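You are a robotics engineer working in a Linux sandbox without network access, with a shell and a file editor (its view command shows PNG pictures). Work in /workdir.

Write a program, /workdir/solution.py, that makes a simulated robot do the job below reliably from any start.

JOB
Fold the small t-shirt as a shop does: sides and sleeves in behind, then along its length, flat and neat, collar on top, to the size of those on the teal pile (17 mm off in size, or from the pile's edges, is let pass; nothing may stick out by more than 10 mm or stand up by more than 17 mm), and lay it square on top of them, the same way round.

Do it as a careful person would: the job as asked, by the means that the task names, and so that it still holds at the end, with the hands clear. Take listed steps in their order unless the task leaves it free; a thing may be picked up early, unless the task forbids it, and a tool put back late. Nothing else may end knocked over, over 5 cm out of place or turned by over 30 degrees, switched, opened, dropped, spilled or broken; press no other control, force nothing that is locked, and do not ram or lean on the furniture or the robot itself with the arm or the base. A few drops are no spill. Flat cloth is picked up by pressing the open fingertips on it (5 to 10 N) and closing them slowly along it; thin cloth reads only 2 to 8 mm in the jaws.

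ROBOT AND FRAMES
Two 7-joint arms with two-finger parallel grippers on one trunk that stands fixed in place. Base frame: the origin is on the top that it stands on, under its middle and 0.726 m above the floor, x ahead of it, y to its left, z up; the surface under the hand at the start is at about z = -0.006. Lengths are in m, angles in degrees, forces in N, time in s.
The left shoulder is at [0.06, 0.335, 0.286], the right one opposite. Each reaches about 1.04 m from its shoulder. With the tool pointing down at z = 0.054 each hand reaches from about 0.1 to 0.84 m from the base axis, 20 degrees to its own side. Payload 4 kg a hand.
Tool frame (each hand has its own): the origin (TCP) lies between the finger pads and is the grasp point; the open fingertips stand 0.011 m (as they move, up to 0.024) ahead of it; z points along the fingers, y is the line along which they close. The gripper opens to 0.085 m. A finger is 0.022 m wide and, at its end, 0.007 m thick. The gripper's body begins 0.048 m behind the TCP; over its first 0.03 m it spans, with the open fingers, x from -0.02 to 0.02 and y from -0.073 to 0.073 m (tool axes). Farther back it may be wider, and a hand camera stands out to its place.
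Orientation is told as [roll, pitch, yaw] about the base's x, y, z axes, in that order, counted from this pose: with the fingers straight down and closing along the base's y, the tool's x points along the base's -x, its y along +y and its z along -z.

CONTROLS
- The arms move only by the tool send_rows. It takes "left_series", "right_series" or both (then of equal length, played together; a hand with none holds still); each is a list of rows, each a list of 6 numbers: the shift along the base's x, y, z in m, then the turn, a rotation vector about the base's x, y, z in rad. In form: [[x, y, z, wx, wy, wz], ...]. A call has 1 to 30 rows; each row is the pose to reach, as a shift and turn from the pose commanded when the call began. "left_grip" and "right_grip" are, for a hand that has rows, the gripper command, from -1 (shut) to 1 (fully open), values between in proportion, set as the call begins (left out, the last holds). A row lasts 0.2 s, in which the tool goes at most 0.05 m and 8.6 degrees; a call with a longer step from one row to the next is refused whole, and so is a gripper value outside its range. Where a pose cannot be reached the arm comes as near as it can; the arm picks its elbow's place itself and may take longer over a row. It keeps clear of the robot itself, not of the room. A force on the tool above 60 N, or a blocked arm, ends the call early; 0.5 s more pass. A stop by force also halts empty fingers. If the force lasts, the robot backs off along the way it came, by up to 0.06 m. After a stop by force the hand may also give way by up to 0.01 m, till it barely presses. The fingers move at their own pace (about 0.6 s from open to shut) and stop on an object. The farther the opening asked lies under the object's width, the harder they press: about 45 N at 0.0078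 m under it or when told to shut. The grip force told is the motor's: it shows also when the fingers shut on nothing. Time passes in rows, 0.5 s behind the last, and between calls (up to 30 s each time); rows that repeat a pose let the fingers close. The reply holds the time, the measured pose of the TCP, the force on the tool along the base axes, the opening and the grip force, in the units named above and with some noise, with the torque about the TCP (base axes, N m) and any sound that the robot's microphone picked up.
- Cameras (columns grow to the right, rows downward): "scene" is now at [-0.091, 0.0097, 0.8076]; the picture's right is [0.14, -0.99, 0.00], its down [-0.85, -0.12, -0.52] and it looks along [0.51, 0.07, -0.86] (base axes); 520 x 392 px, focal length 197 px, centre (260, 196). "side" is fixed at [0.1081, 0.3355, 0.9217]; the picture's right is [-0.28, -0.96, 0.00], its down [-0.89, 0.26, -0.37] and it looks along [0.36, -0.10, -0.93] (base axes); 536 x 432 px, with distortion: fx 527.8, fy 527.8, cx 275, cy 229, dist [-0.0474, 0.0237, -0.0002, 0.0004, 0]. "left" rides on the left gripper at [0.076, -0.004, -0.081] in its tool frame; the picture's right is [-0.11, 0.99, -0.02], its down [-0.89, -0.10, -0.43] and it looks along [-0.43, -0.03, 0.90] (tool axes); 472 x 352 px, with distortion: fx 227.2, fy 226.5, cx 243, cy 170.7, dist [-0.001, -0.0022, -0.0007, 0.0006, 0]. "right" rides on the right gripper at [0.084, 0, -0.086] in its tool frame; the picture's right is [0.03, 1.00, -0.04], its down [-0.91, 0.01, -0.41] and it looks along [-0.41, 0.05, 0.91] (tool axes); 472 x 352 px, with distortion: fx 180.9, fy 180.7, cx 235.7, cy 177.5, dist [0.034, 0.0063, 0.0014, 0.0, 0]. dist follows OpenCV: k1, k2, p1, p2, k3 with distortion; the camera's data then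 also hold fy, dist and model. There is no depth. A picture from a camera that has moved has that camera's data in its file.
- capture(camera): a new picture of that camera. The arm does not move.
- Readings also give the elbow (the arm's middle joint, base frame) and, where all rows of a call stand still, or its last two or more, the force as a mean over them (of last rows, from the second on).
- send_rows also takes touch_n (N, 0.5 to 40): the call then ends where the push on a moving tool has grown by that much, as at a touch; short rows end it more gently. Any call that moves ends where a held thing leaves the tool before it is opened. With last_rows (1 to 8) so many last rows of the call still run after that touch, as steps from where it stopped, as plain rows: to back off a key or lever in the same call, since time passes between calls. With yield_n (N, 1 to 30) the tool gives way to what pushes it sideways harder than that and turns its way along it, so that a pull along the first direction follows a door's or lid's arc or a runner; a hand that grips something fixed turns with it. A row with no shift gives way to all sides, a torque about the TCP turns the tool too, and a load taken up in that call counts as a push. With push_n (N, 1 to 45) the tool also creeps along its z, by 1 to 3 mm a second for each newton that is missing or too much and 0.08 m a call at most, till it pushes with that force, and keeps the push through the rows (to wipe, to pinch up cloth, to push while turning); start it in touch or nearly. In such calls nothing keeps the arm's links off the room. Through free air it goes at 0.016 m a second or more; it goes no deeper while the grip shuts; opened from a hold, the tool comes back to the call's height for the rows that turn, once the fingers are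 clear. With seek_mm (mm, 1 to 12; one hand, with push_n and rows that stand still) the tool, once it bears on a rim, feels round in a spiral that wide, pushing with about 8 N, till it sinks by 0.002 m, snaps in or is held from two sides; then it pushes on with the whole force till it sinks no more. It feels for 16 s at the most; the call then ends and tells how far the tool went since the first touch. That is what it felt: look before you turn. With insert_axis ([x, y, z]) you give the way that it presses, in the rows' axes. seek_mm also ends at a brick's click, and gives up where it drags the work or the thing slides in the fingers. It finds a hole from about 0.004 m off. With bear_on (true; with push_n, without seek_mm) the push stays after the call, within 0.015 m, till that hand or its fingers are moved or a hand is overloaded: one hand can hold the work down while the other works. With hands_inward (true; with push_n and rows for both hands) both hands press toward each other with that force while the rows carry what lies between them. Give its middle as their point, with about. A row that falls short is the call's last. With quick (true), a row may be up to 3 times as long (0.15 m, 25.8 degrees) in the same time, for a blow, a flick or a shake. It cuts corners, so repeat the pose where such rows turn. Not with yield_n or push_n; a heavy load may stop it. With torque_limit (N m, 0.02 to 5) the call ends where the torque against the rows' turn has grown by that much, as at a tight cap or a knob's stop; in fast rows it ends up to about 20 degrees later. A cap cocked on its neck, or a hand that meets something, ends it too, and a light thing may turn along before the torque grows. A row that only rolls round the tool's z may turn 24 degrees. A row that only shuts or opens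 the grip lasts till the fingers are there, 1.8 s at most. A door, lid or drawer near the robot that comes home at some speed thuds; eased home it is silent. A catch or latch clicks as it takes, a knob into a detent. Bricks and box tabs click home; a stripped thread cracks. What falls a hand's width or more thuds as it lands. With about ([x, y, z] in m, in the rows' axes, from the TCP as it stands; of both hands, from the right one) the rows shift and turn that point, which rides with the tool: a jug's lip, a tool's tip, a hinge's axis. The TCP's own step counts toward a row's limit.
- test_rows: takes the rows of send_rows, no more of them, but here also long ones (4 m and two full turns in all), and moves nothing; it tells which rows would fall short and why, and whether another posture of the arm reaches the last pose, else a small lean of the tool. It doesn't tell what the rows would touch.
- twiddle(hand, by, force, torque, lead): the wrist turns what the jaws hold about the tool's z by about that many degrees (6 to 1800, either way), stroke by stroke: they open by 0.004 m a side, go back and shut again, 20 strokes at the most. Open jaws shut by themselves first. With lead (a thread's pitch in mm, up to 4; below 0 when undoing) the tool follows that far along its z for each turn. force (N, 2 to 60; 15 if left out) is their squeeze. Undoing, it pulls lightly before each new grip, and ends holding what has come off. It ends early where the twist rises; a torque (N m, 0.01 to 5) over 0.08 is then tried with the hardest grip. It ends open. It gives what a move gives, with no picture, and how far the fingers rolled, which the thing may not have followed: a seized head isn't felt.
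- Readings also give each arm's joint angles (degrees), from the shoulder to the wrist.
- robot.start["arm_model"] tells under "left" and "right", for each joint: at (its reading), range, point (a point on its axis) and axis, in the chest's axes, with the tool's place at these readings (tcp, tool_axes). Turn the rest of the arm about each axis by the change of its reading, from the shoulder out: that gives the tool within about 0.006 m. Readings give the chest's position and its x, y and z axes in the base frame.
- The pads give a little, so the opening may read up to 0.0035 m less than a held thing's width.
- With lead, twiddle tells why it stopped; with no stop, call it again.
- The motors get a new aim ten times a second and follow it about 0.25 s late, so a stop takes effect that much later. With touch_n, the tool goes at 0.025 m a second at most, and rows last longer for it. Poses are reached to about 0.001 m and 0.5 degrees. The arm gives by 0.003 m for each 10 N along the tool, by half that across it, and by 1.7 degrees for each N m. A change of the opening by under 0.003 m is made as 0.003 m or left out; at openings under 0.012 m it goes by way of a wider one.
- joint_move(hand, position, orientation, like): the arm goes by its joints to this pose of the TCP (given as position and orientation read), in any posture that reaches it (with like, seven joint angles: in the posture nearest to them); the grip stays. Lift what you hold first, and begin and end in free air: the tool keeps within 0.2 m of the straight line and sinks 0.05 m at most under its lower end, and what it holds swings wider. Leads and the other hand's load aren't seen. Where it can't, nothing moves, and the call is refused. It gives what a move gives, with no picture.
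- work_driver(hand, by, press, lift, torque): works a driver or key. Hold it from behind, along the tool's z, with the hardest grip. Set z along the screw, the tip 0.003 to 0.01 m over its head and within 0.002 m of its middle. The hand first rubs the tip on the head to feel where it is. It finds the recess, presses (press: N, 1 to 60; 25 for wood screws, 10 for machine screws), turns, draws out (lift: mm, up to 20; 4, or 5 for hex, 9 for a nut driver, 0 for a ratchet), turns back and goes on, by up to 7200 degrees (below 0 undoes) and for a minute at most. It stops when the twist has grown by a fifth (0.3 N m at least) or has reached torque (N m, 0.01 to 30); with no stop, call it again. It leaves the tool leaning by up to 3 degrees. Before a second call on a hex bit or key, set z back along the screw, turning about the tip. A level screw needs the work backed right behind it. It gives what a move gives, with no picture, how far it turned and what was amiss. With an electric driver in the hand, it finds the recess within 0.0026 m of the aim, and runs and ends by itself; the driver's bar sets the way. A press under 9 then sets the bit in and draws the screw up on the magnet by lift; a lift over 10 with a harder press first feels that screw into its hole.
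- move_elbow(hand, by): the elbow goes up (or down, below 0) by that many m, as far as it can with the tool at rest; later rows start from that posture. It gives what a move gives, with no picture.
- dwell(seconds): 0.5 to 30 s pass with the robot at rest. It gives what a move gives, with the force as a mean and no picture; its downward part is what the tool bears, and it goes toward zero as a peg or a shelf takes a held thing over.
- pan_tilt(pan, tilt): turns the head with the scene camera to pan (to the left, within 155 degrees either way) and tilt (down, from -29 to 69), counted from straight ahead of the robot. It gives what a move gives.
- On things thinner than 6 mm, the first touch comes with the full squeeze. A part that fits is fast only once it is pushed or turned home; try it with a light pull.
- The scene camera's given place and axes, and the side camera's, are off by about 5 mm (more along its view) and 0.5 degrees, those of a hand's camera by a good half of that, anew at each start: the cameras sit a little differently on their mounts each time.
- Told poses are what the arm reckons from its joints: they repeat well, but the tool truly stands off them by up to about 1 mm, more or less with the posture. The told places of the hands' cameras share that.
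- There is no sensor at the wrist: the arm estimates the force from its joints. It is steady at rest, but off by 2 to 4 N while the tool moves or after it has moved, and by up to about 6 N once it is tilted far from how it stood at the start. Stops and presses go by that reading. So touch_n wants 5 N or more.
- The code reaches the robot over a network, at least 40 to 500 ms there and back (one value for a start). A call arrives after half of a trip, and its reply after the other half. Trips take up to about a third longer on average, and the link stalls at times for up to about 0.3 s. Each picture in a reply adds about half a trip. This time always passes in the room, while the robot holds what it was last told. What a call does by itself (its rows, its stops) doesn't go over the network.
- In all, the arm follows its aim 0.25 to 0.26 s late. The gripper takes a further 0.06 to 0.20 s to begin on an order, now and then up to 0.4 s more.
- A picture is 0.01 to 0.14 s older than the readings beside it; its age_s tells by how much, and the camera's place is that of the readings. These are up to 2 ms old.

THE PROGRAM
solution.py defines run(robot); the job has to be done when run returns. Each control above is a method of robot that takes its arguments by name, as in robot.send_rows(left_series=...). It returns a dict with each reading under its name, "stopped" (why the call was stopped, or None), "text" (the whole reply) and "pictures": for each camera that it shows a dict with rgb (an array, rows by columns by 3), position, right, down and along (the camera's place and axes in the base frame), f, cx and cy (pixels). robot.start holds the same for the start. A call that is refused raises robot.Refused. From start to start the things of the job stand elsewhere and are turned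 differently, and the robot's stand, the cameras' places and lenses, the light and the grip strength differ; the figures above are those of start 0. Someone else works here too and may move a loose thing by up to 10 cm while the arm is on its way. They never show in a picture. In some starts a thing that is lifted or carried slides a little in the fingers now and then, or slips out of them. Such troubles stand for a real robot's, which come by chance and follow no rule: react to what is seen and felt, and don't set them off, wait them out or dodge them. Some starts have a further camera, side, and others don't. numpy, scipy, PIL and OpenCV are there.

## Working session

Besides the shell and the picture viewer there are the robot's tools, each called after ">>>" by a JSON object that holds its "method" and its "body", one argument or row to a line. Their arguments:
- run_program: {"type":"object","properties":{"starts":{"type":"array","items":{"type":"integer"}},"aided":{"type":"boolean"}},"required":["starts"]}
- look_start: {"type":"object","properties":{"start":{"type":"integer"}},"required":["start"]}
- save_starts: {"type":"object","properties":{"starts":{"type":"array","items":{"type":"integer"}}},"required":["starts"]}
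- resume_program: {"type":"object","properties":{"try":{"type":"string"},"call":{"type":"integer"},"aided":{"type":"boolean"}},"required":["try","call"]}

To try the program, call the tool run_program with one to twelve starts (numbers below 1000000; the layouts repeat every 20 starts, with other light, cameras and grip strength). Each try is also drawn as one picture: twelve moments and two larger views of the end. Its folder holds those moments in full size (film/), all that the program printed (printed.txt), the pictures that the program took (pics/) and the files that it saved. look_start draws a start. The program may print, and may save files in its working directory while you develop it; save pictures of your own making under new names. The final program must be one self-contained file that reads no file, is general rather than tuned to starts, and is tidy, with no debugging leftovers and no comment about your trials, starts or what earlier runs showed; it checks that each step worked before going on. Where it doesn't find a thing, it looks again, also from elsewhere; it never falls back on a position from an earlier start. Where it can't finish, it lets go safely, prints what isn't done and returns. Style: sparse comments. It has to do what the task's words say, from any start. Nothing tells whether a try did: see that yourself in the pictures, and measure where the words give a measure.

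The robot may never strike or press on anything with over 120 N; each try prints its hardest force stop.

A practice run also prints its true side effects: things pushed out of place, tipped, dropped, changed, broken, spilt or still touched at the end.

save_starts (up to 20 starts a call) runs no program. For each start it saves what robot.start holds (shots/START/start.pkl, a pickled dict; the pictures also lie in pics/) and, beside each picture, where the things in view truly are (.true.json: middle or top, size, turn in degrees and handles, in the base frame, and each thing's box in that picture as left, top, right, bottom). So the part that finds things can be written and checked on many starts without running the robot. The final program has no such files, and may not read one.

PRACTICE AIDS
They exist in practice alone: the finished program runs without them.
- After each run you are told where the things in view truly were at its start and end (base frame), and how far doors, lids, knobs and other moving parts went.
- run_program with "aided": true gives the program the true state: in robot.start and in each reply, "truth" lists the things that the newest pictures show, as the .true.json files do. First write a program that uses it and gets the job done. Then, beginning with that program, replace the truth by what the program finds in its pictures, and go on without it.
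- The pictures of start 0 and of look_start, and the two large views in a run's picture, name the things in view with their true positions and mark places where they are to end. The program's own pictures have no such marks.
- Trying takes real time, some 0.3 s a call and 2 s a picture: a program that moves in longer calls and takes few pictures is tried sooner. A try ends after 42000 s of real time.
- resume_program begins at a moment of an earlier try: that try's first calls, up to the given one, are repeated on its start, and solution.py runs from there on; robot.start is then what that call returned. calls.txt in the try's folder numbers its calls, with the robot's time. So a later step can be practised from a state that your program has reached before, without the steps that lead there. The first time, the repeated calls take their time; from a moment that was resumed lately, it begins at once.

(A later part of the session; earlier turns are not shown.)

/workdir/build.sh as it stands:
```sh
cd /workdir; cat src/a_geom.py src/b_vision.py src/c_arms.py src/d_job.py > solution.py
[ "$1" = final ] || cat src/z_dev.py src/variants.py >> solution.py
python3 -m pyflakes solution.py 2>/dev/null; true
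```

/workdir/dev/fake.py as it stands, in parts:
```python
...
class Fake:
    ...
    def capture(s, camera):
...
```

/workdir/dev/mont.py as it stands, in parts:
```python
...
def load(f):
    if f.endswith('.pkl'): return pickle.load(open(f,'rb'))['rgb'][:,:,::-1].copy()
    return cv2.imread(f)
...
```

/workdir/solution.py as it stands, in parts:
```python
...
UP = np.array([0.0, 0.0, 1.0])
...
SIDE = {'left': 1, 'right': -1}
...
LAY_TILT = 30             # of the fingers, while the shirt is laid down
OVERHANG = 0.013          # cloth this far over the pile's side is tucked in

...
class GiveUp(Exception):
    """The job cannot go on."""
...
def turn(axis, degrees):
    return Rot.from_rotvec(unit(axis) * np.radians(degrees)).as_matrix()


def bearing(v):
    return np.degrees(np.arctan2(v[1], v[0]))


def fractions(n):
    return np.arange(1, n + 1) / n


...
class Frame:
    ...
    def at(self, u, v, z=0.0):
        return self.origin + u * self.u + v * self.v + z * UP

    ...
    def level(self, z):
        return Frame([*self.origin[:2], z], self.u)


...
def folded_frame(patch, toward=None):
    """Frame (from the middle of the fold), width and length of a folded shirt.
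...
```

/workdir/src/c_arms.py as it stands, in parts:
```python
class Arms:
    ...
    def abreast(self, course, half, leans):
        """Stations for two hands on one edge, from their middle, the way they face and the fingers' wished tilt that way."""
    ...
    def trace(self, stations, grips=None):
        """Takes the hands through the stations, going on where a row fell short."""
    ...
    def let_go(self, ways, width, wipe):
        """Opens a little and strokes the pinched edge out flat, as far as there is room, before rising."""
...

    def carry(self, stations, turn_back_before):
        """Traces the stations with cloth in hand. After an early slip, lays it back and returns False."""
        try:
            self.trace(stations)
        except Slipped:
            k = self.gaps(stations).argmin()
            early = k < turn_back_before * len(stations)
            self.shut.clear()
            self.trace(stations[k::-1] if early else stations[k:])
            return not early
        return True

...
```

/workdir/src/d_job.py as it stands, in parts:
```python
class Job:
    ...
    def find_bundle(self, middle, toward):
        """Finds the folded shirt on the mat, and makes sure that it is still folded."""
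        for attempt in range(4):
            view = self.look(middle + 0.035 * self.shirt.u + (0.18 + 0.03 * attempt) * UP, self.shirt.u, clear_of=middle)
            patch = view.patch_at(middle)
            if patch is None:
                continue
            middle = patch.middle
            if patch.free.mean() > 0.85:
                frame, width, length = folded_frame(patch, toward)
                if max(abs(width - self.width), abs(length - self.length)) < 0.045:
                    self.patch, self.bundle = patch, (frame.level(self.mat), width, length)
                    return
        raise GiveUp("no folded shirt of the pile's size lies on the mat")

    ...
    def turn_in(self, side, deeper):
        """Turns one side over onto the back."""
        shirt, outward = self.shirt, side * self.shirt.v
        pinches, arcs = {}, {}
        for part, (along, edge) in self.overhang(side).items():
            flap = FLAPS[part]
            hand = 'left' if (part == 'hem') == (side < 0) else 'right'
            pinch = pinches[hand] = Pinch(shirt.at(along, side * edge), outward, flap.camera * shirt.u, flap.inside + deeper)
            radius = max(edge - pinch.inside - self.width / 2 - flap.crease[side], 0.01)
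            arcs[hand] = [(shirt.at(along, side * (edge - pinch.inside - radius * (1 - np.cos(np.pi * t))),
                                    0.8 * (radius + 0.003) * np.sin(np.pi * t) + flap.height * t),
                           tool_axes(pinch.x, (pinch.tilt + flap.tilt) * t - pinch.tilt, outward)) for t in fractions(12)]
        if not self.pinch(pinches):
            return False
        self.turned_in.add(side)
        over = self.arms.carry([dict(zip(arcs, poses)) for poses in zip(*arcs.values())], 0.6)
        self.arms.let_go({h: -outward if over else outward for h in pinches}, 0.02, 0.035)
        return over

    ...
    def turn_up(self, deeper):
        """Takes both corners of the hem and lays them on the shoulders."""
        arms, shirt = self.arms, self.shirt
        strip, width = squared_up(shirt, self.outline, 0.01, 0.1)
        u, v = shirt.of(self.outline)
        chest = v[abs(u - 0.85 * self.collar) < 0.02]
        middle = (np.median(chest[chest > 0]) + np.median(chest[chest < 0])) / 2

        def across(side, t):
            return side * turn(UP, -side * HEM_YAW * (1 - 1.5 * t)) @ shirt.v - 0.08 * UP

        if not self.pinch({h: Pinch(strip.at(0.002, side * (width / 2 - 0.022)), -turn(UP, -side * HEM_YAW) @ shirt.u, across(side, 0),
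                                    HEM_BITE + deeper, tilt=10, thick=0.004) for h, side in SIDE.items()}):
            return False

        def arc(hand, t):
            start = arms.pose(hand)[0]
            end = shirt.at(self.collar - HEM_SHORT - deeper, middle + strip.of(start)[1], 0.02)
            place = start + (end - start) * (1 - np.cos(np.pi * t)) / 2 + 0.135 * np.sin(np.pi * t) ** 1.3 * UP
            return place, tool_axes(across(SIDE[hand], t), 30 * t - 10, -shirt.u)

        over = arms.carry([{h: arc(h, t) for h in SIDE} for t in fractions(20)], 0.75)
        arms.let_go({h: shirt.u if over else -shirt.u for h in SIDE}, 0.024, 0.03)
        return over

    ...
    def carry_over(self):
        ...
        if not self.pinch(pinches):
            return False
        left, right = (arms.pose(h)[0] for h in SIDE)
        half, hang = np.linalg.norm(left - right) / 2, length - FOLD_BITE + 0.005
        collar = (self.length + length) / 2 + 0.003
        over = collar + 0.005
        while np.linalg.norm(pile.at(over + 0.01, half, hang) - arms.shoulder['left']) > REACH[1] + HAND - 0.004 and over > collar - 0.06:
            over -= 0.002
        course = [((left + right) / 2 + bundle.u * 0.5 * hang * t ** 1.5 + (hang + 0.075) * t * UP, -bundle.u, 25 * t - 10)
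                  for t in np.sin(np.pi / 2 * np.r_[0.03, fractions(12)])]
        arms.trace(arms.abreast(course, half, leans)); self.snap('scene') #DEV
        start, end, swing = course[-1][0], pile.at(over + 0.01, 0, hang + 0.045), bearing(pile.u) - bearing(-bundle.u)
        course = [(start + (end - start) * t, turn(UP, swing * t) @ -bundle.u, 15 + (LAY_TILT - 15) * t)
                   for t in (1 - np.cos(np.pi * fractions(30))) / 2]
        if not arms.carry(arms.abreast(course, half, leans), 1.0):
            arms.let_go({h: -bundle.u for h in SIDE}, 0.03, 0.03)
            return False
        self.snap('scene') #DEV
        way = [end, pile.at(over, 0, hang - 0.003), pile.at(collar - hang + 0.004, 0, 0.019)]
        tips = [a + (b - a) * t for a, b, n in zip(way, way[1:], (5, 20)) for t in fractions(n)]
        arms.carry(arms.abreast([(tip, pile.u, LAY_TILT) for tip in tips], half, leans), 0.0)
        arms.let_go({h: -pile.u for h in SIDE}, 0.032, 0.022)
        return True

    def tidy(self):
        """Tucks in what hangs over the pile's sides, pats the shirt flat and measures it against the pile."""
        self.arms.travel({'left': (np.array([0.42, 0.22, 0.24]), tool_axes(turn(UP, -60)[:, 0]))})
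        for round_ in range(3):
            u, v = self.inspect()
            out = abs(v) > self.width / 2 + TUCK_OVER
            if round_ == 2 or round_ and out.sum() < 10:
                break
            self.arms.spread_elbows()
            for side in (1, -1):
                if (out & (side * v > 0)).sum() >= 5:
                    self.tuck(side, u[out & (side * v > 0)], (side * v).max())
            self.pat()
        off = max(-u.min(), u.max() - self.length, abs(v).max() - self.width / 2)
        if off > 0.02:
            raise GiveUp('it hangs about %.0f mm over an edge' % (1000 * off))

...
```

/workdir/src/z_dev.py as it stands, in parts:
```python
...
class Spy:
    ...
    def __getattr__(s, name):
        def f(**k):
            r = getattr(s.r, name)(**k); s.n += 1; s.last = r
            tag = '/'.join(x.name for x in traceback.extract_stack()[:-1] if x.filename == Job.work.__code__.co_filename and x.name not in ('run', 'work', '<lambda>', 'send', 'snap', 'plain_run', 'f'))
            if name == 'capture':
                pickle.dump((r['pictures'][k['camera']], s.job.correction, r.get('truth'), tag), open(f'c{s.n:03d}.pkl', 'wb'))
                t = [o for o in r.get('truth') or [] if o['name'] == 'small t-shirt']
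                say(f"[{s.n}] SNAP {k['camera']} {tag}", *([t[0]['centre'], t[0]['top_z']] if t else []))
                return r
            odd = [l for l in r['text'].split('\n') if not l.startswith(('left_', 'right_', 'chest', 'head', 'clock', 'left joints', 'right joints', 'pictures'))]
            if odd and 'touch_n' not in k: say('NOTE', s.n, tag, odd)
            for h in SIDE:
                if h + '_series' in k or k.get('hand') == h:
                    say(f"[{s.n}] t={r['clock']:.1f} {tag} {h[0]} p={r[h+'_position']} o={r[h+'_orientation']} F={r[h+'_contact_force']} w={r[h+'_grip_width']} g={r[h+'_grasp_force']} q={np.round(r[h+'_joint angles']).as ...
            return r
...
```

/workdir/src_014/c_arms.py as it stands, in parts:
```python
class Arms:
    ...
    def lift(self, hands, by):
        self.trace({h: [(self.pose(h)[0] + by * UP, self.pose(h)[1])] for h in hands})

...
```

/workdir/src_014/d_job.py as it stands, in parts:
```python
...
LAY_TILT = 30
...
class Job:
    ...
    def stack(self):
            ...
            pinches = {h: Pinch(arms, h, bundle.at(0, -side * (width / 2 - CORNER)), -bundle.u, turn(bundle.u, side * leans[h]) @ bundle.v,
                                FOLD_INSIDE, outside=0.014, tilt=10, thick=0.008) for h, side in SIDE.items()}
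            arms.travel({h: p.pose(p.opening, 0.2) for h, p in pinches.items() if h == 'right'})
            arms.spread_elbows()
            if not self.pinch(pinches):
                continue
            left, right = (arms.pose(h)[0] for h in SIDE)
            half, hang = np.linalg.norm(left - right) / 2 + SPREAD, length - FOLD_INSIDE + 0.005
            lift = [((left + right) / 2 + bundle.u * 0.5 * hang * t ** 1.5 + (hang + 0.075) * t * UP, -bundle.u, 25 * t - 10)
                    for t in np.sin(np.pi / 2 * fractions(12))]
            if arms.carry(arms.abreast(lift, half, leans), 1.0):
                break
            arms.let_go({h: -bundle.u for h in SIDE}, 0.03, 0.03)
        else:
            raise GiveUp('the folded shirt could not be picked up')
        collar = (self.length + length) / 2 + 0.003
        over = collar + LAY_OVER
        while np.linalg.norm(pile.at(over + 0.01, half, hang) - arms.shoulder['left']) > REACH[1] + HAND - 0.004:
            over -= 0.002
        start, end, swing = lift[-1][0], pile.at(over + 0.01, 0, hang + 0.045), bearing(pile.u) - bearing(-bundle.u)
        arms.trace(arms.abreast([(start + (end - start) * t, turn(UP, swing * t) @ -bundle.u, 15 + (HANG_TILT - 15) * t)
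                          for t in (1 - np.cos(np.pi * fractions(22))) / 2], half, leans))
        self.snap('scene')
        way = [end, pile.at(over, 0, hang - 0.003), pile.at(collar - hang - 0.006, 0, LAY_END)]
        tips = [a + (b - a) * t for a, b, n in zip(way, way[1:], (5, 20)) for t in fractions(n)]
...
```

```bash
cd /workdir && python3 - <<'E'
p='src/d_job.py'; s=open(p).read()
s=s.replace('TUCK_OVER','OVERHANG')
old=s[s.index("        course = [((left + right) / 2"):s.index("        way = [end, pile.at(over")]
new='''        lift = [((left + right) / 2 + bundle.u * 0.5 * hang * t ** 1.5 + (hang + 0.075) * t * UP, -bundle.u, 25 * t - 10)
                for t in np.sin(np.pi / 2 * np.r_[0.03, fractions(12)])]
        start, end, swing = lift[-1][0], pile.at(over + 0.01, 0, hang + 0.045), bearing(pile.u) - bearing(-bundle.u)
        across = [(start + (end - start) * t, turn(UP, swing * t) @ -bundle.u, 15 + (LAY_TILT - 15) * t)
                  for t in (1 - np.cos(np.pi * fractions(30))) / 2]
        if not arms.carry(arms.abreast(lift, half, leans), arms.abreast(across, half, leans), turn_back_before=1.0):
            arms.let_go({h: -bundle.u for h in SIDE}, 0.03, 0.03)
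            return False
'''
s=s.replace(old,new)
s=s.replace("half, leans), 0.0)","half, leans), turn_back_before=0.0)").replace("zip(*arcs.values())], 0.6)","zip(*arcs.values())], turn_back_before=0.6)").replace("fractions(20)], 0.75)","fractions(20)], turn_back_before=0.75)")
old=s[s.index("            if patch.free.mean() > 0.85:\n                frame, width"):s.index('''        raise GiveUp("no folded''')]
new='''            with suppress(Unseen):
                frame, width, length = folded_frame(patch, toward)
                if patch.free.mean() > 0.85 and max(abs(width - self.width), abs(length - self.length)) < 0.045:
                    self.patch, self.bundle = patch, (frame.level(self.mat), width, length)
                    return
'''
s=s.replace(old,new)
open(p,'w').write(s)
p='src/c_arms.py'; s=open(p).read()
s=s.replace('''    def carry(self, stations, turn_back_before):
        """Traces the stations with cloth in hand. After an early slip, lays it back and returns False."""
        try:
            self.trace(stations)
        except Slipped:
''','''    def carry(self, *legs, turn_back_before):
        """Traces lists of stations with cloth in hand. After an early slip, lays it back and returns False."""
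        try:
            for leg in legs:
                self.trace(leg)
        except Slipped:
            stations = sum(legs, [])
''')
open(p,'w').write(s)
p='src/z_dev.py'; s=open(p).read()
s=s.replace("""            return r
        return f""","""            if 'carry_over/carry' in tag and r['left_position'][2] > 0.2 and r.get('truth'): s.capture(camera='scene')
            return r
        return f""")
open(p,'w').write(s)
open('dev/names.py','w').write('''import ast,builtins,sys
t=ast.parse(open('/workdir/solution.py').read()); D=set(dir(builtins)); U=set(); A=set()
for n in ast.walk(t):
    if isinstance(n,ast.Name): (U if isinstance(n.ctx,ast.Load) else D).add(n.id)
    elif isinstance(n,(ast.FunctionDef,ast.ClassDef)): D.add(n.name)
    elif isinstance(n,ast.arg): D.add(n.arg)
    elif isinstance(n,ast.alias): D.add(n.asname or n.name)
    elif isinstance(n,ast.ExceptHandler): D.add(n.name)
    elif isinstance(n,ast.Attribute): A.add(n.attr)
print('undefined',U-D,'unused',D-U-A-set(dir(builtins))-{None,'_','__init__','run'})
''')
E
sed -i 's/^python3 -m pyflakes.*/python3 dev\/names.py/' build.sh; sh build.sh; sh dev/all.sh 0 1 6
```

```text
undefined set() unused {'sys', '__getattr__'}
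0 203 5 ["80 tidy/inspect/look_down/look ['JUMP 31']"]
1 200 5 []
6 216 5 ["57 turn_about ['JUMP 30']", "81 tidy/inspect/look_down/look ['JUMP 42']"]
```

>>> {"method": "run_program", "body": {
  "starts": [41,45,48,59,38,33,36,22],
  "aided": true
}}

```text
start 41: the program ran to its end; ended at 239 s after 99 calls; force stops 1, the hardest at 60 N; side effects: none; picture: runs/020_start41/film.png
truly, at the start (base frame, m): small t-shirt middle [0.395, 0.033, 0.002], its own corners (two of the hem, then the upper outer ends) [[0.163, -0.134, 0.001], [0.163, 0.199, 0.002], [0.51, 0.285, 0.002], [0.509, -0.22, 0.002]], the middle of its top edge [0.598, 0.033, 0.001], 100% lying open; easter banner middle [0.454, 0.382, 0.068], turned -84.0 degrees; banner block middle [0.452, 0.41, 0.007], turned -84.0 degrees; dark red mat middle [0.37, 0.028, -0.003], turned -95.0 degrees; plaster lamb middle [0.278, 0.435, 0.035], turned 151.0 degrees; folded t-shirt middle [0.28, -0.418, 0.025]; folded t-shirt middle [0.286, -0.424, 0.005]; checked napkin middle [0.607, 0.498, 0.007], its own corners [[0.521, 0.622, -0.004], [0.509, 0.407, -0.004], [0.69, 0.363, -0.004], [0.699, 0.598, -0.004]], 48% lying open
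truly, at the end (base frame, m): small t-shirt middle [0.272, -0.414, 0.039], its own corners (two of the hem, then the upper outer ends) [[0.39, -0.352, 0.036], [0.364, -0.443, 0.042], [0.303, -0.357, 0.038], [0.295, -0.466, 0.041]], the middle of its top edge [0.387, -0.424, 0.037], 27% lying open; folded t-shirt middle [0.278, -0.417, 0.021]; folded t-shirt middle [0.285, -0.424, 0.004]; easter banner middle [0.454, 0.382, 0.068], turned -84.0 degrees; banner block middle [0.452, 0.41, 0.007], turned -84.0 degrees; dark red mat middle [0.37, 0.028, -0.003], turned -95.0 degrees; plaster lamb middle [0.278, 0.435, 0.035], turned 151.0 degrees; checked napkin middle [0.607, 0.498, 0.007], its own corners [[0.521, 0.622, -0.004], [0.509, 0.407, -0.004], [0.69, 0.363, -0.004], [0.699, 0.598, -0.004]], 48% lying open

start 45: the program ran to its end; ended at 232 s after 102 calls; force stops 0; side effects: banner holder tipped; banner holder was pushed out of place; picture: runs/020_start45/film.png
truly, at the start (base frame, m): small t-shirt middle [0.424, 0.062, 0.004], its own corners (two of the hem, then the upper outer ends) [[0.203, -0.119, 0.003], [0.183, 0.214, 0.004], [0.523, 0.321, 0.004], [0.554, -0.183, 0.004]], the middle of its top edge [0.626, 0.074, 0.003], 100% lying open; easter banner middle [0.461, 0.403, 0.07], turned -87.0 degrees; dark red mat middle [0.42, 0.036, -0.001], turned -94.0 degrees; banner block middle [0.46, 0.431, 0.009], turned -87.0 degrees; folded t-shirt middle [0.391, -0.432, 0.027]; plaster lamb middle [0.292, 0.433, 0.037], turned 169.0 degrees; folded t-shirt middle [0.397, -0.427, 0.007]
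truly, at the end (base frame, m): small t-shirt middle [0.381, -0.446, 0.04], its own corners (two of the hem, then the upper outer ends) [[0.34, -0.335, 0.038], [0.429, -0.349, 0.039], [0.343, -0.398, 0.038], [0.445, -0.406, 0.044]], the middle of its top edge [0.378, -0.335, 0.039], 26% lying open; folded t-shirt middle [0.39, -0.435, 0.022]; folded t-shirt middle [0.397, -0.427, 0.006]; easter banner middle [0.415, 0.404, 0.056], turned -114.0 degrees; dark red mat middle [0.42, 0.036, -0.001], turned -94.0 degrees; banner block middle [0.446, 0.46, 0.025], turned -116.0 degrees; plaster lamb middle [0.292, 0.433, 0.037], turned 169.0 degrees; checked napkin middle [0.615, 0.5, 0.009], its own corners [[0.526, 0.623, -0.002], [0.517, 0.407, -0.002], [0.699, 0.366, -0.002], [0.704, 0.601, -0.002]], 48% lying open

start 48: the program ran to its end; ended at 197 s after 92 calls; force stops 0; side effects: none; picture: runs/020_start48/film.png
truly, at the start (base frame, m): small t-shirt middle [0.432, 0.025, 0.003], its own corners (two of the hem, then the upper outer ends) [[0.215, -0.16, 0.003], [0.187, 0.171, 0.003], [0.525, 0.286, 0.004], [0.567, -0.217, 0.004]], the middle of its top edge [0.634, 0.042, 0.003], 100% lying open; easter banner middle [0.471, 0.405, 0.07], turned -75.0 degrees; banner block middle [0.464, 0.432, 0.009], turned -75.0 degrees; dark red mat middle [0.41, 0.043, -0.001], turned -92.0 degrees; plaster lamb middle [0.313, 0.433, 0.037], turned 175.0 degrees; checked napkin middle [0.634, 0.505, 0.008], its own corners [[0.545, 0.628, -0.003], [0.537, 0.412, -0.003], [0.718, 0.371, -0.003], [0.723, 0.606, -0.003]], 48% lying open; folded t-shirt middle [0.487, -0.421, 0.027]; folded t-shirt middle [0.491, -0.428, 0.007]
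truly, at the end (base frame, m): small t-shirt middle [0.478, -0.42, 0.045], its own corners (two of the hem, then the upper outer ends) [[0.578, -0.434, 0.042], [0.555, -0.467, 0.051], [0.531, -0.386, 0.042], [0.495, -0.482, 0.048]], the middle of its top edge [0.587, -0.441, 0.04], 26% lying open; folded t-shirt middle [0.486, -0.421, 0.024]; folded t-shirt middle [0.491, -0.428, 0.006]; easter banner middle [0.471, 0.405, 0.07], turned -75.0 degrees; dark red mat middle [0.41, 0.043, -0.001], turned -92.0 degrees; banner block middle [0.464, 0.432, 0.009], turned -75.0 degrees; plaster lamb middle [0.313, 0.433, 0.037], turned 175.0 degrees; checked napkin middle [0.634, 0.505, 0.008], its own corners [[0.545, 0.628, -0.003], [0.537, 0.412, -0.003], [0.718, 0.371, -0.003], [0.723, 0.606, -0.003]], 48% lying open

start 59: the program ran to its end; ended at 71 s after 44 calls; force stops 0; side effects: none; picture: runs/020_start59/film.png
truly, at the start (base frame, m): small t-shirt middle [0.457, -0.002, 0.006], its own corners (two of the hem, then the upper outer ends) [[0.231, -0.178, 0.005], [0.219, 0.155, 0.006], [0.561, 0.254, 0.006], [0.581, -0.25, 0.006]], the middle of its top edge [0.659, 0.006, 0.005], 100% lying open; easter banner middle [0.446, 0.396, 0.072], turned -82.0 degrees; banner block middle [0.442, 0.423, 0.011], turned -82.0 degrees; dark red mat middle [0.446, 0.03, 0.001], turned -94.0 degrees; plaster lamb middle [0.334, 0.422, 0.039], turned 141.0 degrees; checked napkin middle [0.658, 0.492, 0.011], its own corners [[0.573, 0.617, 0.0], [0.558, 0.402, 0.0], [0.738, 0.355, 0.0], [0.751, 0.59, 0.0]], 48% lying open; folded t-shirt middle [0.306, -0.418, 0.029]
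truly, at the end (base frame, m): small t-shirt middle [0.455, 0.019, 0.007], its own corners (two of the hem, then the upper outer ends) [[0.229, -0.075, 0.014], [0.219, 0.155, 0.006], [0.561, 0.254, 0.007], [0.564, 0.001, 0.025]], the middle of its top edge [0.658, 0.004, 0.005], 86% lying open; easter banner middle [0.446, 0.396, 0.072], turned -82.0 degrees; banner block middle [0.442, 0.423, 0.011], turned -82.0 degrees; plaster lamb middle [0.334, 0.422, 0.039], turned 141.0 degrees; dark red mat middle [0.446, 0.03, 0.001], turned -94.0 degrees; square basket middle [0.428, 0.602, 0.014], turned -95.0 degrees; checked napkin middle [0.658, 0.492, 0.011], its own corners [[0.573, 0.617, 0.0], [0.558, 0.402, 0.0], [0.738, 0.355, 0.0], [0.751, 0.59, 0.0]], 48% lying open
FAILED ['fold the sides in'] GiveUp('a side would not stay folded in')

start 38: the program ran to its end; ended at 195 s after 97 calls; force stops 0; side effects: none; picture: runs/020_start38/film.png
truly, at the start (base frame, m): small t-shirt middle [0.421, -0.018, 0.005], its own corners (two of the hem, then the upper outer ends) [[0.187, -0.182, 0.005], [0.191, 0.151, 0.005], [0.539, 0.232, 0.006], [0.527, -0.27, 0.004]], the middle of its top edge [0.624, -0.021, 0.004], 100% lying open; easter banner middle [0.475, 0.368, 0.072], turned -96.0 degrees; dark red mat middle [0.361, 0.016, 0.001], turned -97.0 degrees; banner block middle [0.477, 0.395, 0.011], turned -96.0 degrees; plaster lamb middle [0.325, 0.412, 0.039], turned 178.0 degrees
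truly, at the end (base frame, m): small t-shirt middle [0.271, -0.465, 0.046], its own corners (two of the hem, then the upper outer ends) [[0.369, -0.439, 0.046], [0.376, -0.478, 0.043], [0.298, -0.41, 0.043], [0.308, -0.525, 0.049]], the middle of its top edge [0.381, -0.446, 0.043], 26% lying open; folded t-shirt middle [0.283, -0.466, 0.026]; folded t-shirt middle [0.29, -0.471, 0.008]; easter banner middle [0.475, 0.368, 0.072], turned -96.0 degrees; banner block middle [0.477, 0.395, 0.011], turned -96.0 degrees; plaster lamb middle [0.325, 0.412, 0.039], turned 178.0 degrees; dark red mat middle [0.361, 0.016, 0.001], turned -97.0 degrees; checked napkin middle [0.64, 0.453, 0.01], its own corners [[0.559, 0.581, 0.0], [0.537, 0.366, 0.0], [0.715, 0.314, 0.0], [0.736, 0.548, 0.0]], 48% lying open; square basket middle [0.389, 0.578, 0.014], turned -91.0 degrees

start 33: the program ran to its end; ended at 213 s after 94 calls; force stops 0; side effects: none; picture: runs/020_start33/film.png
truly, at the start (base frame, m): small t-shirt middle [0.452, 0.011, 0.006], its own corners (two of the hem, then the upper outer ends) [[0.225, -0.162, 0.005], [0.216, 0.171, 0.006], [0.56, 0.266, 0.006], [0.574, -0.238, 0.006]], the middle of its top edge [0.655, 0.016, 0.005], 100% lying open; easter banner middle [0.457, 0.389, 0.073], turned -97.0 degrees; dark red mat middle [0.458, 0.012, 0.002], turned -92.0 degrees; folded t-shirt middle [0.315, -0.413, 0.029]; banner block middle [0.46, 0.416, 0.012], turned -97.0 degrees; plaster lamb middle [0.342, 0.423, 0.04], turned 167.0 degrees; folded t-shirt middle [0.32, -0.42, 0.009]
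truly, at the end (base frame, m): small t-shirt middle [0.306, -0.412, 0.047], its own corners (two of the hem, then the upper outer ends) [[0.415, -0.415, 0.043], [0.402, -0.481, 0.043], [0.352, -0.366, 0.045], [0.321, -0.465, 0.048]], the middle of its top edge [0.413, -0.439, 0.044], 25% lying open; folded t-shirt middle [0.314, -0.413, 0.027]; folded t-shirt middle [0.32, -0.42, 0.009]; easter banner middle [0.457, 0.389, 0.073], turned -97.0 degrees; banner block middle [0.46, 0.416, 0.012], turned -97.0 degrees; plaster lamb middle [0.342, 0.423, 0.04], turned 167.0 degrees; dark red mat middle [0.458, 0.012, 0.002], turned -92.0 degrees; checked napkin middle [0.654, 0.481, 0.011], its own corners [[0.568, 0.605, 0.0], [0.555, 0.39, 0.0], [0.736, 0.346, 0.0], [0.746, 0.581, 0.0]], 48% lying open; square basket middle [0.423, 0.588, 0.015], turned -94.0 degrees

start 36: the program ran to its end; ended at 210 s after 93 calls; force stops 0; side effects: none; picture: runs/020_start36/film.png
truly, at the start (base frame, m): small t-shirt middle [0.47, -0.027, -0.002], its own corners (two of the hem, then the upper outer ends) [[0.265, -0.226, -0.003], [0.216, 0.103, -0.002], [0.545, 0.24, -0.002], [0.621, -0.259, -0.002]], the middle of its top edge [0.67, 0.003, -0.003], 100% lying open; easter banner middle [0.432, 0.375, 0.065], turned -88.0 degrees; dark red mat middle [0.419, 0.007, -0.006], turned -86.0 degrees; banner block middle [0.431, 0.402, 0.004], turned -88.0 degrees; plaster lamb middle [0.31, 0.392, 0.032], turned -163.0 degrees; folded t-shirt middle [0.498, -0.445, 0.021]; folded t-shirt middle [0.496, -0.453, 0.001]; checked napkin middle [0.604, 0.492, 0.003], its own corners [[0.503, 0.605, -0.008], [0.517, 0.389, -0.008], [0.701,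 0.367, -0.008], [0.683, 0.601, -0.008]], 48% lying open
truly, at the end (base frame, m): small t-shirt middle [0.499, -0.438, 0.038], its own corners (two of the hem, then the upper outer ends) [[0.578, -0.53, 0.038], [0.514, -0.554, 0.038], [0.566, -0.441, 0.036], [0.459, -0.486, 0.041]], the middle of its top edge [0.561, -0.525, 0.042], 27% lying open; folded t-shirt middle [0.497, -0.442, 0.018]; folded t-shirt middle [0.496, -0.452, 0.0]; easter banner middle [0.432, 0.375, 0.065], turned -88.0 degrees; banner block middle [0.431, 0.402, 0.004], turned -88.0 degrees; plaster lamb middle [0.31, 0.392, 0.032], turned -163.0 degrees; dark red mat middle [0.419, 0.007, -0.006], turned -86.0 degrees; checked napkin middle [0.604, 0.492, 0.003], its own corners [[0.503, 0.605, -0.008], [0.517, 0.389, -0.008], [0.701, 0.367, -0.008], [0.683, 0.601, -0.008]], 48% lying open; square basket middle [0.362, 0.571, 0.007], turned -87.0 degrees

start 22: the program ran to its end; ended at 213 s after 92 calls; force stops 0; side effects: none; picture: runs/020_start22/film.png
truly, at the start (base frame, m): small t-shirt middle [0.423, 0.158, 0.003], its own corners (two of the hem, then the upper outer ends) [[0.218, -0.041, 0.003], [0.169, 0.289, 0.003], [0.499, 0.424, 0.004], [0.573, -0.075, 0.004]], the middle of its top edge [0.623, 0.188, 0.003], 100% lying open; easter banner middle [0.403, 0.506, 0.07], turned -100.0 degrees; banner block middle [0.407, 0.533, 0.009], turned -100.0 degrees; plaster lamb middle [0.281, 0.508, 0.037], turned -136.0 degrees; dark red mat middle [0.401, 0.126, -0.001], turned -88.0 degrees; checked napkin middle [0.584, 0.614, 0.009], its own corners [[0.484, 0.727, -0.002], [0.497, 0.512, -0.002], [0.681, 0.489, -0.002], [0.663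, 0.724, -0.002]], 48% lying open; square basket middle [0.329, 0.707, 0.012], turned -81.0 degrees; folded t-shirt middle [0.458, -0.336, 0.027]; folded t-shirt middle [0.46, -0.344, 0.007]
truly, at the end (base frame, m): small t-shirt middle [0.453, -0.333, 0.045], its own corners (two of the hem, then the upper outer ends) [[0.568, -0.344, 0.04], [0.526, -0.413, 0.042], [0.509, -0.305, 0.044], [0.45, -0.397, 0.046]], the middle of its top edge [0.552, -0.394, 0.039], 28% lying open; folded t-shirt middle [0.457, -0.336, 0.024]; folded t-shirt middle [0.46, -0.344, 0.006]; dark red mat middle [0.401, 0.126, -0.001], turned -88.0 degrees; easter banner middle [0.403, 0.506, 0.07], turned -100.0 degrees; plaster lamb middle [0.281, 0.508, 0.037], turned -136.0 degrees; banner block middle [0.407, 0.533, 0.009], turned -100.0 degrees
```

```bash
cd /workdir && echo 41; grep -n -B3 -A3 "NOTE" runs/020_start41/log.txt | cut -c1-260 | head -40; echo 59; sed -n '/fold_sides/,$p' runs/020_start59/log.txt | cut -c1-220 | head -40; python3 - <<'E'
import pickle,glob
for f in sorted(glob.glob('runs/020_start45/c[0-9]*.pkl')):
    s=pickle.load(open(f,'rb')); print(f[-8:],s[3],[t['centre'] for t in s[2] if 'banner' in t['name']])
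E
```

```text
41
65-[42] t=96.2 fold_length/turn_up/pinch/trace r p=[0.1677, -0.0309, 0.0269] o=[-10.0, -6.0, 110.7] F=[-1.5, 2.2, 4.5] w=0.0356 g=0.1 q=[80, 32, 8, 142, -6, -4, -138] 
66-[43] t=97.1 fold_length/turn_up/pinch l p=[0.1712, 0.092, 0.0264] o=[1.8, 0.7, -109.0] F=[-1.9, -0.8, 4.8] w=0.0252 g=0.0 q=[67, 31, 0, 141, 15, 8, -153] 
67-[43] t=97.1 fold_length/turn_up/pinch r p=[0.1712, -0.0299, 0.0268] o=[-9.8, -5.8, 110.6] F=[-3.1, -1.1, 3.5] w=0.0263 g=1.3 q=[79, 32, 7, 141, -5, -3, -138] 
68:NOTE 44 fold_length/turn_up/pinch ['stops so far: 1, the hardest at 60 N', 'stopped in row 1 (right hand): the force on the tool passed its limit at 60 N (the readings are from after the stop); the commanded pose is now the measured one']
69-[44] t=98.3 fold_length/turn_up/pinch l p=[0.1747, 0.0905, 0.0277] o=[1.8, 0.7, -109.0] F=[-1.0, 0.3, 2.3] w=0.014 g=0.1 q=[66, 31, -1, 141, 15, 8, -152] stopped in row 1 (right hand):
70-[44] t=98.3 fold_length/turn_up/pinch r p=[0.1766, -0.0277, 0.0262] o=[-9.7, -6.2, 110.6] F=[-1.2, 2.1, 2.1] w=0.0144 g=0.6 q=[77, 32, 6, 140, -4, -4, -137] stopped in row 1 (right hand):
71:NOTE 45 fold_length/turn_up/pinch ['stops so far: 1, the hardest at 60 N']
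72-[45] t=99.7 fold_length/turn_up/pinch l p=[0.1805, 0.0883, 0.0276] o=[1.8, 0.6, -109.1] F=[-0.4, -1.3, 2.2] w=0.0032 g=25.2 q=[64, 31, -1, 140, 15, 9, -151] 
73-[45] t=99.7 fold_length/turn_up/pinch r p=[0.1818, -0.0255, 0.0272] o=[-9.6, -6.2, 110.6] F=[-1.2, 1.3, 0.9] w=0.0061 g=3.1 q=[76, 32, 6, 140, -4, -3, -137] 
74:NOTE 46 fold_length/turn_up/carry/trace ['stops so far: 1, the hardest at 60 N']
75-[46] t=104.5 fold_length/turn_up/carry/trace l p=[0.6013, 0.0943, 0.0414] o=[-20.0, -4.8, -79.9] F=[-0.3, -0.9, 1.3] w=0.0032 g=24.9 q=[14, 66, -9, 48, -5, 82, -116] 
76-[46] t=104.5 fold_length/turn_up/carry/trace r p=[0.6024, -0.0228, 0.0411] o=[19.9, -4.5, 80.2] F=[0.0, 0.5, 0.4] w=0.0032 g=25.1 q=[24, 70, 7, 38, -20, 88, -117] 
77:NOTE 47 fold_length/turn_up/let_go/grip ['stops so far: 1, the hardest at 60 N']
78-[47] t=105.6 fold_length/turn_up/let_go/grip l p=[0.6012, 0.0944, 0.0415] o=[-20.0, -4.7, -80.0] F=[-0.6, -0.9, 0.8] w=0.0245 g=0.1 q=[14, 66, -9, 48, -5, 82, -116] 
79-[47] t=105.6 fold_length/turn_up/let_go/grip r p=[0.602, -0.0228, 0.0411] o=[19.9, -4.5, 80.2] F=[0.5, 0.3, 0.4] w=0.0245 g=0.1 q=[24, 70, 7, 38, -20, 88, -116] 
80:NOTE 48 fold_length/turn_up/let_go/stroke/trace ['stops so far: 1, the hardest at 60 N']
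81-[48] t=107.3 fold_length/turn_up/let_go/stroke/trace l p=[0.6305, 0.0951, 0.1208] o=[-18.3, -5.5, -79.5] F=[-0.5, -1.0, -0.5] w=0.0245 g=0.0 q=[14, 64, -8, 36, -6, 94, -117] 
82-[48] t=107.3 fold_length/turn_up/let_go/stroke/trace r p=[0.6292, -0.0238, 0.1208] o=[15.0, -7.9, 79.1] F=[1.1, 1.5, 0.9] w=0.0245 g=0.0 q=[23, 64, 7, 36, -21, 90, -118] 
83:NOTE 49 fold_length/find_bundle/look/travel/trace ['stops so far: 1, the hardest at 60 N']
84-[49] t=110.9 fold_length/find_bundle/look/travel/trace l p=[0.4196, 0.3721, 0.2645] o=[0.0, 0.3, -130.1] F=[2.0, -1.0, 0.9] w=0.085 g=0.0 q=[-20, 11, -16, 103, 3, 66, -47] 
85-[49] t=110.9 fold_length/find_bundle/look/travel/trace r p=[0.5302, 0.0332, 0.2177] o=[0.4, -0.1, -179.8] F=[0.3, 0.4, 0.8] w=0.0853 g=0.1 q=[35, 44, -6, 59, 5, 78, -40] 
86-[50] SNAP right fold_length/find_bundle/look [0.493, 0.036, 0.012] 0.038
87:NOTE 51 turn_about/pinch/travel/trace ['stops so far: 1, the hardest at 60 N']
88-[51] t=114.4 turn_about/pinch/travel/trace r p=[0.3926, 0.0343, 0.0797] o=[-12.1, -0.1, 89.0] F=[-0.7, 2.2, -1.4] w=0.0504 g=0.0 q=[68, 38, 21, 104, -6, 33, -138] 
89-[52] SNAP right turn_about/pinch/unmoved [0.493, 0.036, 0.012] 0.038
90:NOTE 53 turn_about/pinch/trace ['stops so far: 1, the hardest at 60 N']
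91-[53] t=116.7 turn_about/pinch/trace r p=[0.3924, 0.0362, 0.0278] o=[-12.0, 0.0, 89.1] F=[-0.8, 2.0, 2.0] w=0.0504 g=0.1 q=[67, 44, 20, 105, -8, 26, -137] 
92:NOTE 54 turn_about/pinch ['stops so far: 1, the hardest at 60 N']
93-[54] t=118.1 turn_about/pinch r p=[0.3996, 0.0366, 0.0266] o=[-12.1, 0.0, 89.1] F=[-2.0, 1.0, 0.6] w=0.0346 g=0.1 q=[66, 44, 19, 104, -8, 26, -136] 
94:NOTE 55 turn_about/pinch ['stops so far: 1, the hardest at 60 N']
95-[55] t=119.5 turn_about/pinch r p=[0.4071, 0.0369, 0.0273] o=[-12.1, -0.1, 89.1] F=[-2.8, 0.4, 3.8] w=0.0194 g=0.6 q=[65, 44, 19, 104, -8, 27, -136] 
96:NOTE 56 turn_about/pinch ['stops so far: 1, the hardest at 60 N']
97-[56] t=121.0 turn_about/pinch r p=[0.4148, 0.0367, 0.028] o=[-12.3, 0.2, 89.2] F=[-3.1, 0.9, 5.4] w=0.0058 g=17.4 q=[64, 45, 20, 102, -8, 27, -135] 
98:NOTE 57 turn_about/trace ['stops so far: 1, the hardest at 60 N']
99-[57] t=127.8 turn_about/trace r p=[0.5332, 0.0558, 0.0325] o=[-12.2, -0.1, -78.1] F=[-1.6, 0.6, 0.1] w=0.004 g=24.9 q=[20, 75, -57, 47, 47, 86, 44] 
100:NOTE 58 turn_about/let_go/grip ['stops so far: 1, the hardest at 60 N']
101-[58] t=129.1 turn_about/let_go/grip r p=[0.5321, 0.0559, 0.0328] o=[-12.1, 0.1, -78.1] F=[0.3, -0.3, -1.0] w=0.0299 g=0.0 q=[20, 75, -57, 48, 47, 86, 44] 
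102:NOTE 59 turn_about/let_go/stroke/trace ['stops so far: 1, the hardest at 60 N']
103-[59] t=131.0 turn_about/let_go/stroke/trace r p=[0.562, 0.061, 0.1129] o=[-10.9, 0.6, -78.3] F=[-1.0, -0.3, 0.5] w=0.0299 g=0.1 q=[23, 72, -58, 34, 47, 96, 50] 
104:NOTE 60 turn_about/find_bundle/look/travel/trace ['stops so far: 1, the hardest at 60 N']
59
[15] t=31.7 fold_sides/survey/look/travel/trace l p=[0.4195, 0.2781, 0.2641] o=[0.2, 0.1, -130.0] F=[0.6, -0.8, -1.0] w=0.0851 g=0.1 q=[1, 10, -8, 103, 2, 66, -60] 
[15] t=31.7 fold_sides/survey/look/travel/trace r p=[0.5532, -0.0629, 0.2867] o=[0.2, -0.1, -177.6] F=[0.0, 0.4, -0.1] w=0.0848 g=0.1 q=[44, 38, 34, 60, -20, 87, -13] 
[16] SNAP right fold_sides/survey/look [0.457, -0.002, 0.006] 0.011
[17] t=35.2 fold_sides/turn_in/pinch/spread_elbows/settle r p=[0.5529, -0.0634, 0.2866] o=[0.3, -0.1, -177.7] F=[0.7, -1.5, 0.3] w=0.0848 g=0.1 q=[21, 37, -16, 59, 10, 85, -32] 
[18] t=41.9 fold_sides/turn_in/pinch/travel/trace l p=[0.2481, -0.1758, 0.081] o=[11.8, 0.0, 2.1] F=[1.4, -0.2, -0.8] w=0.038 g=0.0 q=[49, 63, -54, 68, 47, 83, 78] 
[18] t=41.9 fold_sides/turn_in/pinch/travel/trace r p=[0.5765, -0.2478, 0.082] o=[-12.1, 0.0, -177.6] F=[1.5, -1.8, -0.7] w=0.034 g=0.1 q=[-10, 45, -20, 89, 3, 48, -4] 
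[19] SNAP right fold_sides/turn_in/pinch/unmoved [0.457, -0.002, 0.006] 0.011
[20] t=44.1 fold_sides/turn_in/pinch/trace l p=[0.2491, -0.1754, 0.0315] o=[12.1, 0.4, 2.3] F=[1.5, -0.4, -1.2] w=0.038 g=0.0 q=[49, 67, -52, 69, 48, 78, 77] 
[20] t=44.1 fold_sides/turn_in/pinch/trace r p=[0.5759, -0.2482, 0.0301] o=[-12.1, 0.0, -178.1] F=[1.0, -0.3, 0.1] w=0.034 g=0.4 q=[-10, 50, -19, 91, 4, 41, -4] 
[21] t=45.3 fold_sides/turn_in/pinch l p=[0.2484, -0.1697, 0.0303] o=[12.1, 0.4, 2.3] F=[1.2, -0.7, -0.5] w=0.0268 g=0.0 q=[48, 67, -52, 71, 48, 78, 76] 
[21] t=45.3 fold_sides/turn_in/pinch r p=[0.5754, -0.2442, 0.03] o=[-11.9, 0.0, -178.1] F=[0.3, -2.1, 1.2] w=0.0245 g=0.7 q=[-9, 50, -19, 91, 4, 41, -4] 
[22] t=46.6 fold_sides/turn_in/pinch l p=[0.249, -0.1641, 0.0296] o=[12.1, 0.4, 2.3] F=[1.8, 0.2, 0.2] w=0.0148 g=0.1 q=[48, 66, -52, 72, 48, 77, 76] 
[22] t=46.6 fold_sides/turn_in/pinch r p=[0.5747, -0.2395, 0.0293] o=[-11.8, 0.0, -178.0] F=[-0.9, -1.5, 2.8] w=0.0144 g=0.1 q=[-8, 50, -19, 91, 4, 41, -5] 
[23] t=47.9 fold_sides/turn_in/pinch l p=[0.2479, -0.1586, 0.0283] o=[12.0, 0.3, 2.3] F=[0.1, -1.9, 1.8] w=0.0043 g=3.4 q=[47, 66, -52, 74, 49, 76, 75] 
[23] t=47.9 fold_sides/turn_in/pinch r p=[0.5755, -0.2326, 0.0281] o=[-12.2, -0.1, -178.0] F=[-0.6, -0.7, 1.4] w=0.0023 g=30.6 q=[-8, 50, -19, 90, 3, 41, -5] 
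[24] t=50.9 fold_sides/turn_in/carry/trace l p=[0.2444, -0.0706, 0.0377] o=[-4.0, -0.1, 2.3] F=[2.4, -0.3, -1.1] w=0.002 g=30.9 q=[30, 53, -54, 110, 60, 46, 61] 
[24] t=50.9 fold_sides/turn_in/carry/trace r p=[0.567, -0.0254, 0.0432] o=[15.0, 0.0, -177.9] F=[-0.5, -0.8, 0.6] w=0.0023 g=31.3 q=[36, 60, -4, 61, 16, 70, -43] 
[25] t=51.9 fold_sides/turn_in/let_go/grip l p=[0.2447, -0.0703, 0.0387] o=[-4.0, -0.1, 2.3] F=[2.0, 0.5, -0.8] w=0.02 g=0.0 q=[30, 52, -54, 110, 60, 46, 61] 
[25] t=51.9 fold_sides/turn_in/let_go/grip r p=[0.5672, -0.0266, 0.0431] o=[15.0, 0.0, -177.9] F=[-0.2, -1.1, 0.0] w=0.0203 g=0.1 q=[36, 59, -4, 61, 16, 69, -43] 
[26] t=53.4 fold_sides/turn_in/let_go/stroke/trace l p=[0.2438, -0.0356, 0.1191] o=[-4.2, -0.2, 2.3] F=[1.2, -0.4, -0.7] w=0.02 g=0.1 q=[21, 44, -64, 112, 50, 53, 68] 
[26] t=53.4 fold_sides/turn_in/let_go/stroke/trace r p=[0.5656, 0.0095, 0.1234] o=[14.9, 0.1, -177.9] F=[-0.2, -0.2, 0.5] w=0.0203 g=0.0 q=[38, 57, -4, 50, 15, 83, -42] 
[27] t=60.2 fold_sides/survey/look/travel/trace l p=[0.4198, 0.3384, 0.2627] o=[0.1, 0.2, -130.0] F=[1.1, 0.3, -0.7] w=0.0848 g=0.0 q=[-19, 11, -20, 104, 4, 66, -53] 
[27] t=60.2 fold_sides/survey/look/travel/trace r p=[0.5526, -0.0026, 0.287] o=[0.4, 0.2, -177.6] F=[0.5, -0.5, -1.0] w=0.0851 g=0.0 q=[30, 42, -9, 49, 6, 89, -35] 
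[28] SNAP right fold_sides/survey/look [0.455, 0.019, 0.007] 0.027
[29] t=61.5 fold_sides/survey/look/travel/trace l p=[0.4199, 0.338, 0.2649] o=[0.1, 0.3, -130.1] F=[0.9, -0.2, -0.8] w=0.0848 g=0.1 q=[-19, 11, -21, 103, 4, 66, -53] 
[29] t=61.5 fold_sides/survey/look/travel/trace r p=[0.5515, -0.0014, 0.2868] o=[-0.1, -0.4, -177.6] F=[-0.3, -1.4, -1.0] w=0.0851 g=0.1 q=[30, 42, -9, 49, 6, 90, -34] 
[30] SNAP right fold_sides/survey/look [0.455, 0.019, 0.007] 0.027
[31] t=62.7 fold_sides/survey/look/travel/trace l p=[0.42, 0.338, 0.2637] o=[0.1, -0.5, -130.1] F=[0.8, 0.6, -0.6] w=0.0848 g=0.1 q=[-19, 11, -20, 103, 4, 67, -53] 
[31] t=62.7 fold_sides/survey/look/travel/trace r p=[0.5512, -0.0019, 0.2869] o=[-0.1, 0.1, -178.1] F=[0.6, -0.7, -0.9] w=0.0851 g=0.1 q=[30, 41, -9, 50, 6, 89, -35] 
[32] SNAP right fold_sides/survey/look [0.455, 0.019, 0.007] 0.027
[33] t=64.0 fold_sides/survey/look/travel/trace l p=[0.42, 0.338, 0.2638] o=[-0.3, -0.1, -130.1] F=[0.8, 0.1, 0.2] w=0.0848 g=0.0 q=[-18, 11, -20, 103, 4, 67, -53] 
[33] t=64.0 fold_sides/survey/look/travel/trace r p=[0.5524, -0.0018, 0.2868] o=[-0.1, 0.1, -178.1] F=[0.2, -0.6, -0.8] w=0.0851 g=0.1 q=[30, 42, -9, 50, 6, 89, -35] 
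[34] SNAP right fold_sides/survey/look [0.455, 0.019, 0.007] 0.027
[35] t=65.3 fold_sides/survey/look/travel/trace l p=[0.4197, 0.338, 0.2636] o=[0.0, 0.3, -129.6] F=[1.3, -0.5, -0.4] w=0.0848 g=0.0 q=[-18, 11, -20, 104, 4, 66, -54] 
[35] t=65.3 fold_sides/survey/look/travel/trace r p=[0.5524, -0.0017, 0.288] o=[-0.1, 0.1, -177.6] F=[0.7, -0.4, -1.5] w=0.0851 g=0.2 q=[30, 42, -9, 50, 6, 89, -34] 
[36] SNAP right fold_sides/survey/look [0.455, 0.019, 0.007] 0.027
[37] t=66.7 fold_sides/survey/look/travel/trace l p=[0.4201, 0.338, 0.2648] o=[0.1, 0.3, -130.1] F=[1.5, 0.9, -0.6] w=0.0848 g=0.1 q=[-19, 11, -20, 103, 4, 66, -53] 
[37] t=66.7 fold_sides/survey/look/travel/trace r p=[0.5514, -0.0028, 0.2871] o=[0.4, 0.1, -177.7] F=[0.9, -0.7, -1.2] w=0.0851 g=0.0 q=[30, 42, -9, 50, 6, 89, -35] 
[38] SNAP right fold_sides/survey/look [0.455, 0.019, 0.007] 0.027
[39] t=68.0 fold_sides/survey/look/travel/trace l p=[0.4201, 0.338, 0.2636] o=[0.1, -0.4, -130.1] F=[1.3, -1.3, -0.1] w=0.0848 g=0.0 q=[-19, 11, -20, 103, 4, 66, -53] 
c002.pkl explore/find_shirt/look [[0.461, 0.403, 0.07], [0.46, 0.431, 0.009]]
c004.pkl explore/look [[0.461, 0.403, 0.07], [0.46, 0.431, 0.009]]
c010.pkl explore/look [[0.461, 0.403, 0.07], [0.46, 0.431, 0.009]]
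c012.pkl explore/find_pile/look_down/look [[0.461, 0.403, 0.07], [0.46, 0.431, 0.009]]
c014.pkl explore/find_pile/look_down/look [[0.461, 0.403, 0.07], [0.46, 0.431, 0.009]]
c016.pkl fold_sides/survey/look [[0.461, 0.403, 0.07], [0.46, 0.431, 0.009]]
c020.pkl fold_sides/turn_in/pinch/unmoved []
c029.pkl fold_sides/survey/look [[0.461, 0.403, 0.07], [0.46, 0.431, 0.009]]
c031.pkl fold_sides/turn_in/pinch/unmoved [[0.415, 0.404, 0.056], [0.446, 0.46, 0.025]]
c040.pkl fold_sides/survey/look [[0.415, 0.404, 0.056], [0.446, 0.46, 0.025]]
c042.pkl fold_length/turn_up/pinch/unmoved [[0.415, 0.404, 0.056], [0.446, 0.46, 0.025]]
c051.pkl fold_length/find_bundle/look [[0.415, 0.404, 0.056], [0.446, 0.46, 0.025]]
c053.pkl turn_about/pinch/unmoved [[0.415, 0.404, 0.056], [0.446, 0.46, 0.025]]
c062.pkl turn_about/find_bundle/look [[0.415, 0.404, 0.056], [0.446, 0.46, 0.025]]
c064.pkl stack/find_pile/look_down/look [[0.415, 0.404, 0.056], [0.446, 0.46, 0.025]]
c067.pkl stack/carry_over/pinch/unmoved [[0.415, 0.404, 0.056], [0.446, 0.46, 0.025]]
c073.pkl stack/carry_over/carry/trace [[0.415, 0.404, 0.056], [0.446, 0.46, 0.025]]
c075.pkl stack/carry_over/carry/trace []
c081.pkl tidy/inspect/look_down/look [[0.415, 0.404, 0.056], [0.446, 0.46, 0.025]]
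c090.pkl tidy/inspect/look_down/look [[0.415, 0.404, 0.056], [0.446, 0.46, 0.025]]
c098.pkl tidy/inspect/look_down/look [[0.415, 0.404, 0.056], [0.446, 0.46, 0.025]]
c100.pkl look_down/look [[0.415, 0.404, 0.056], [0.446, 0.46, 0.025]]
c102.pkl look_down/look [[0.415, 0.404, 0.056], [0.446, 0.46, 0.025]]
```

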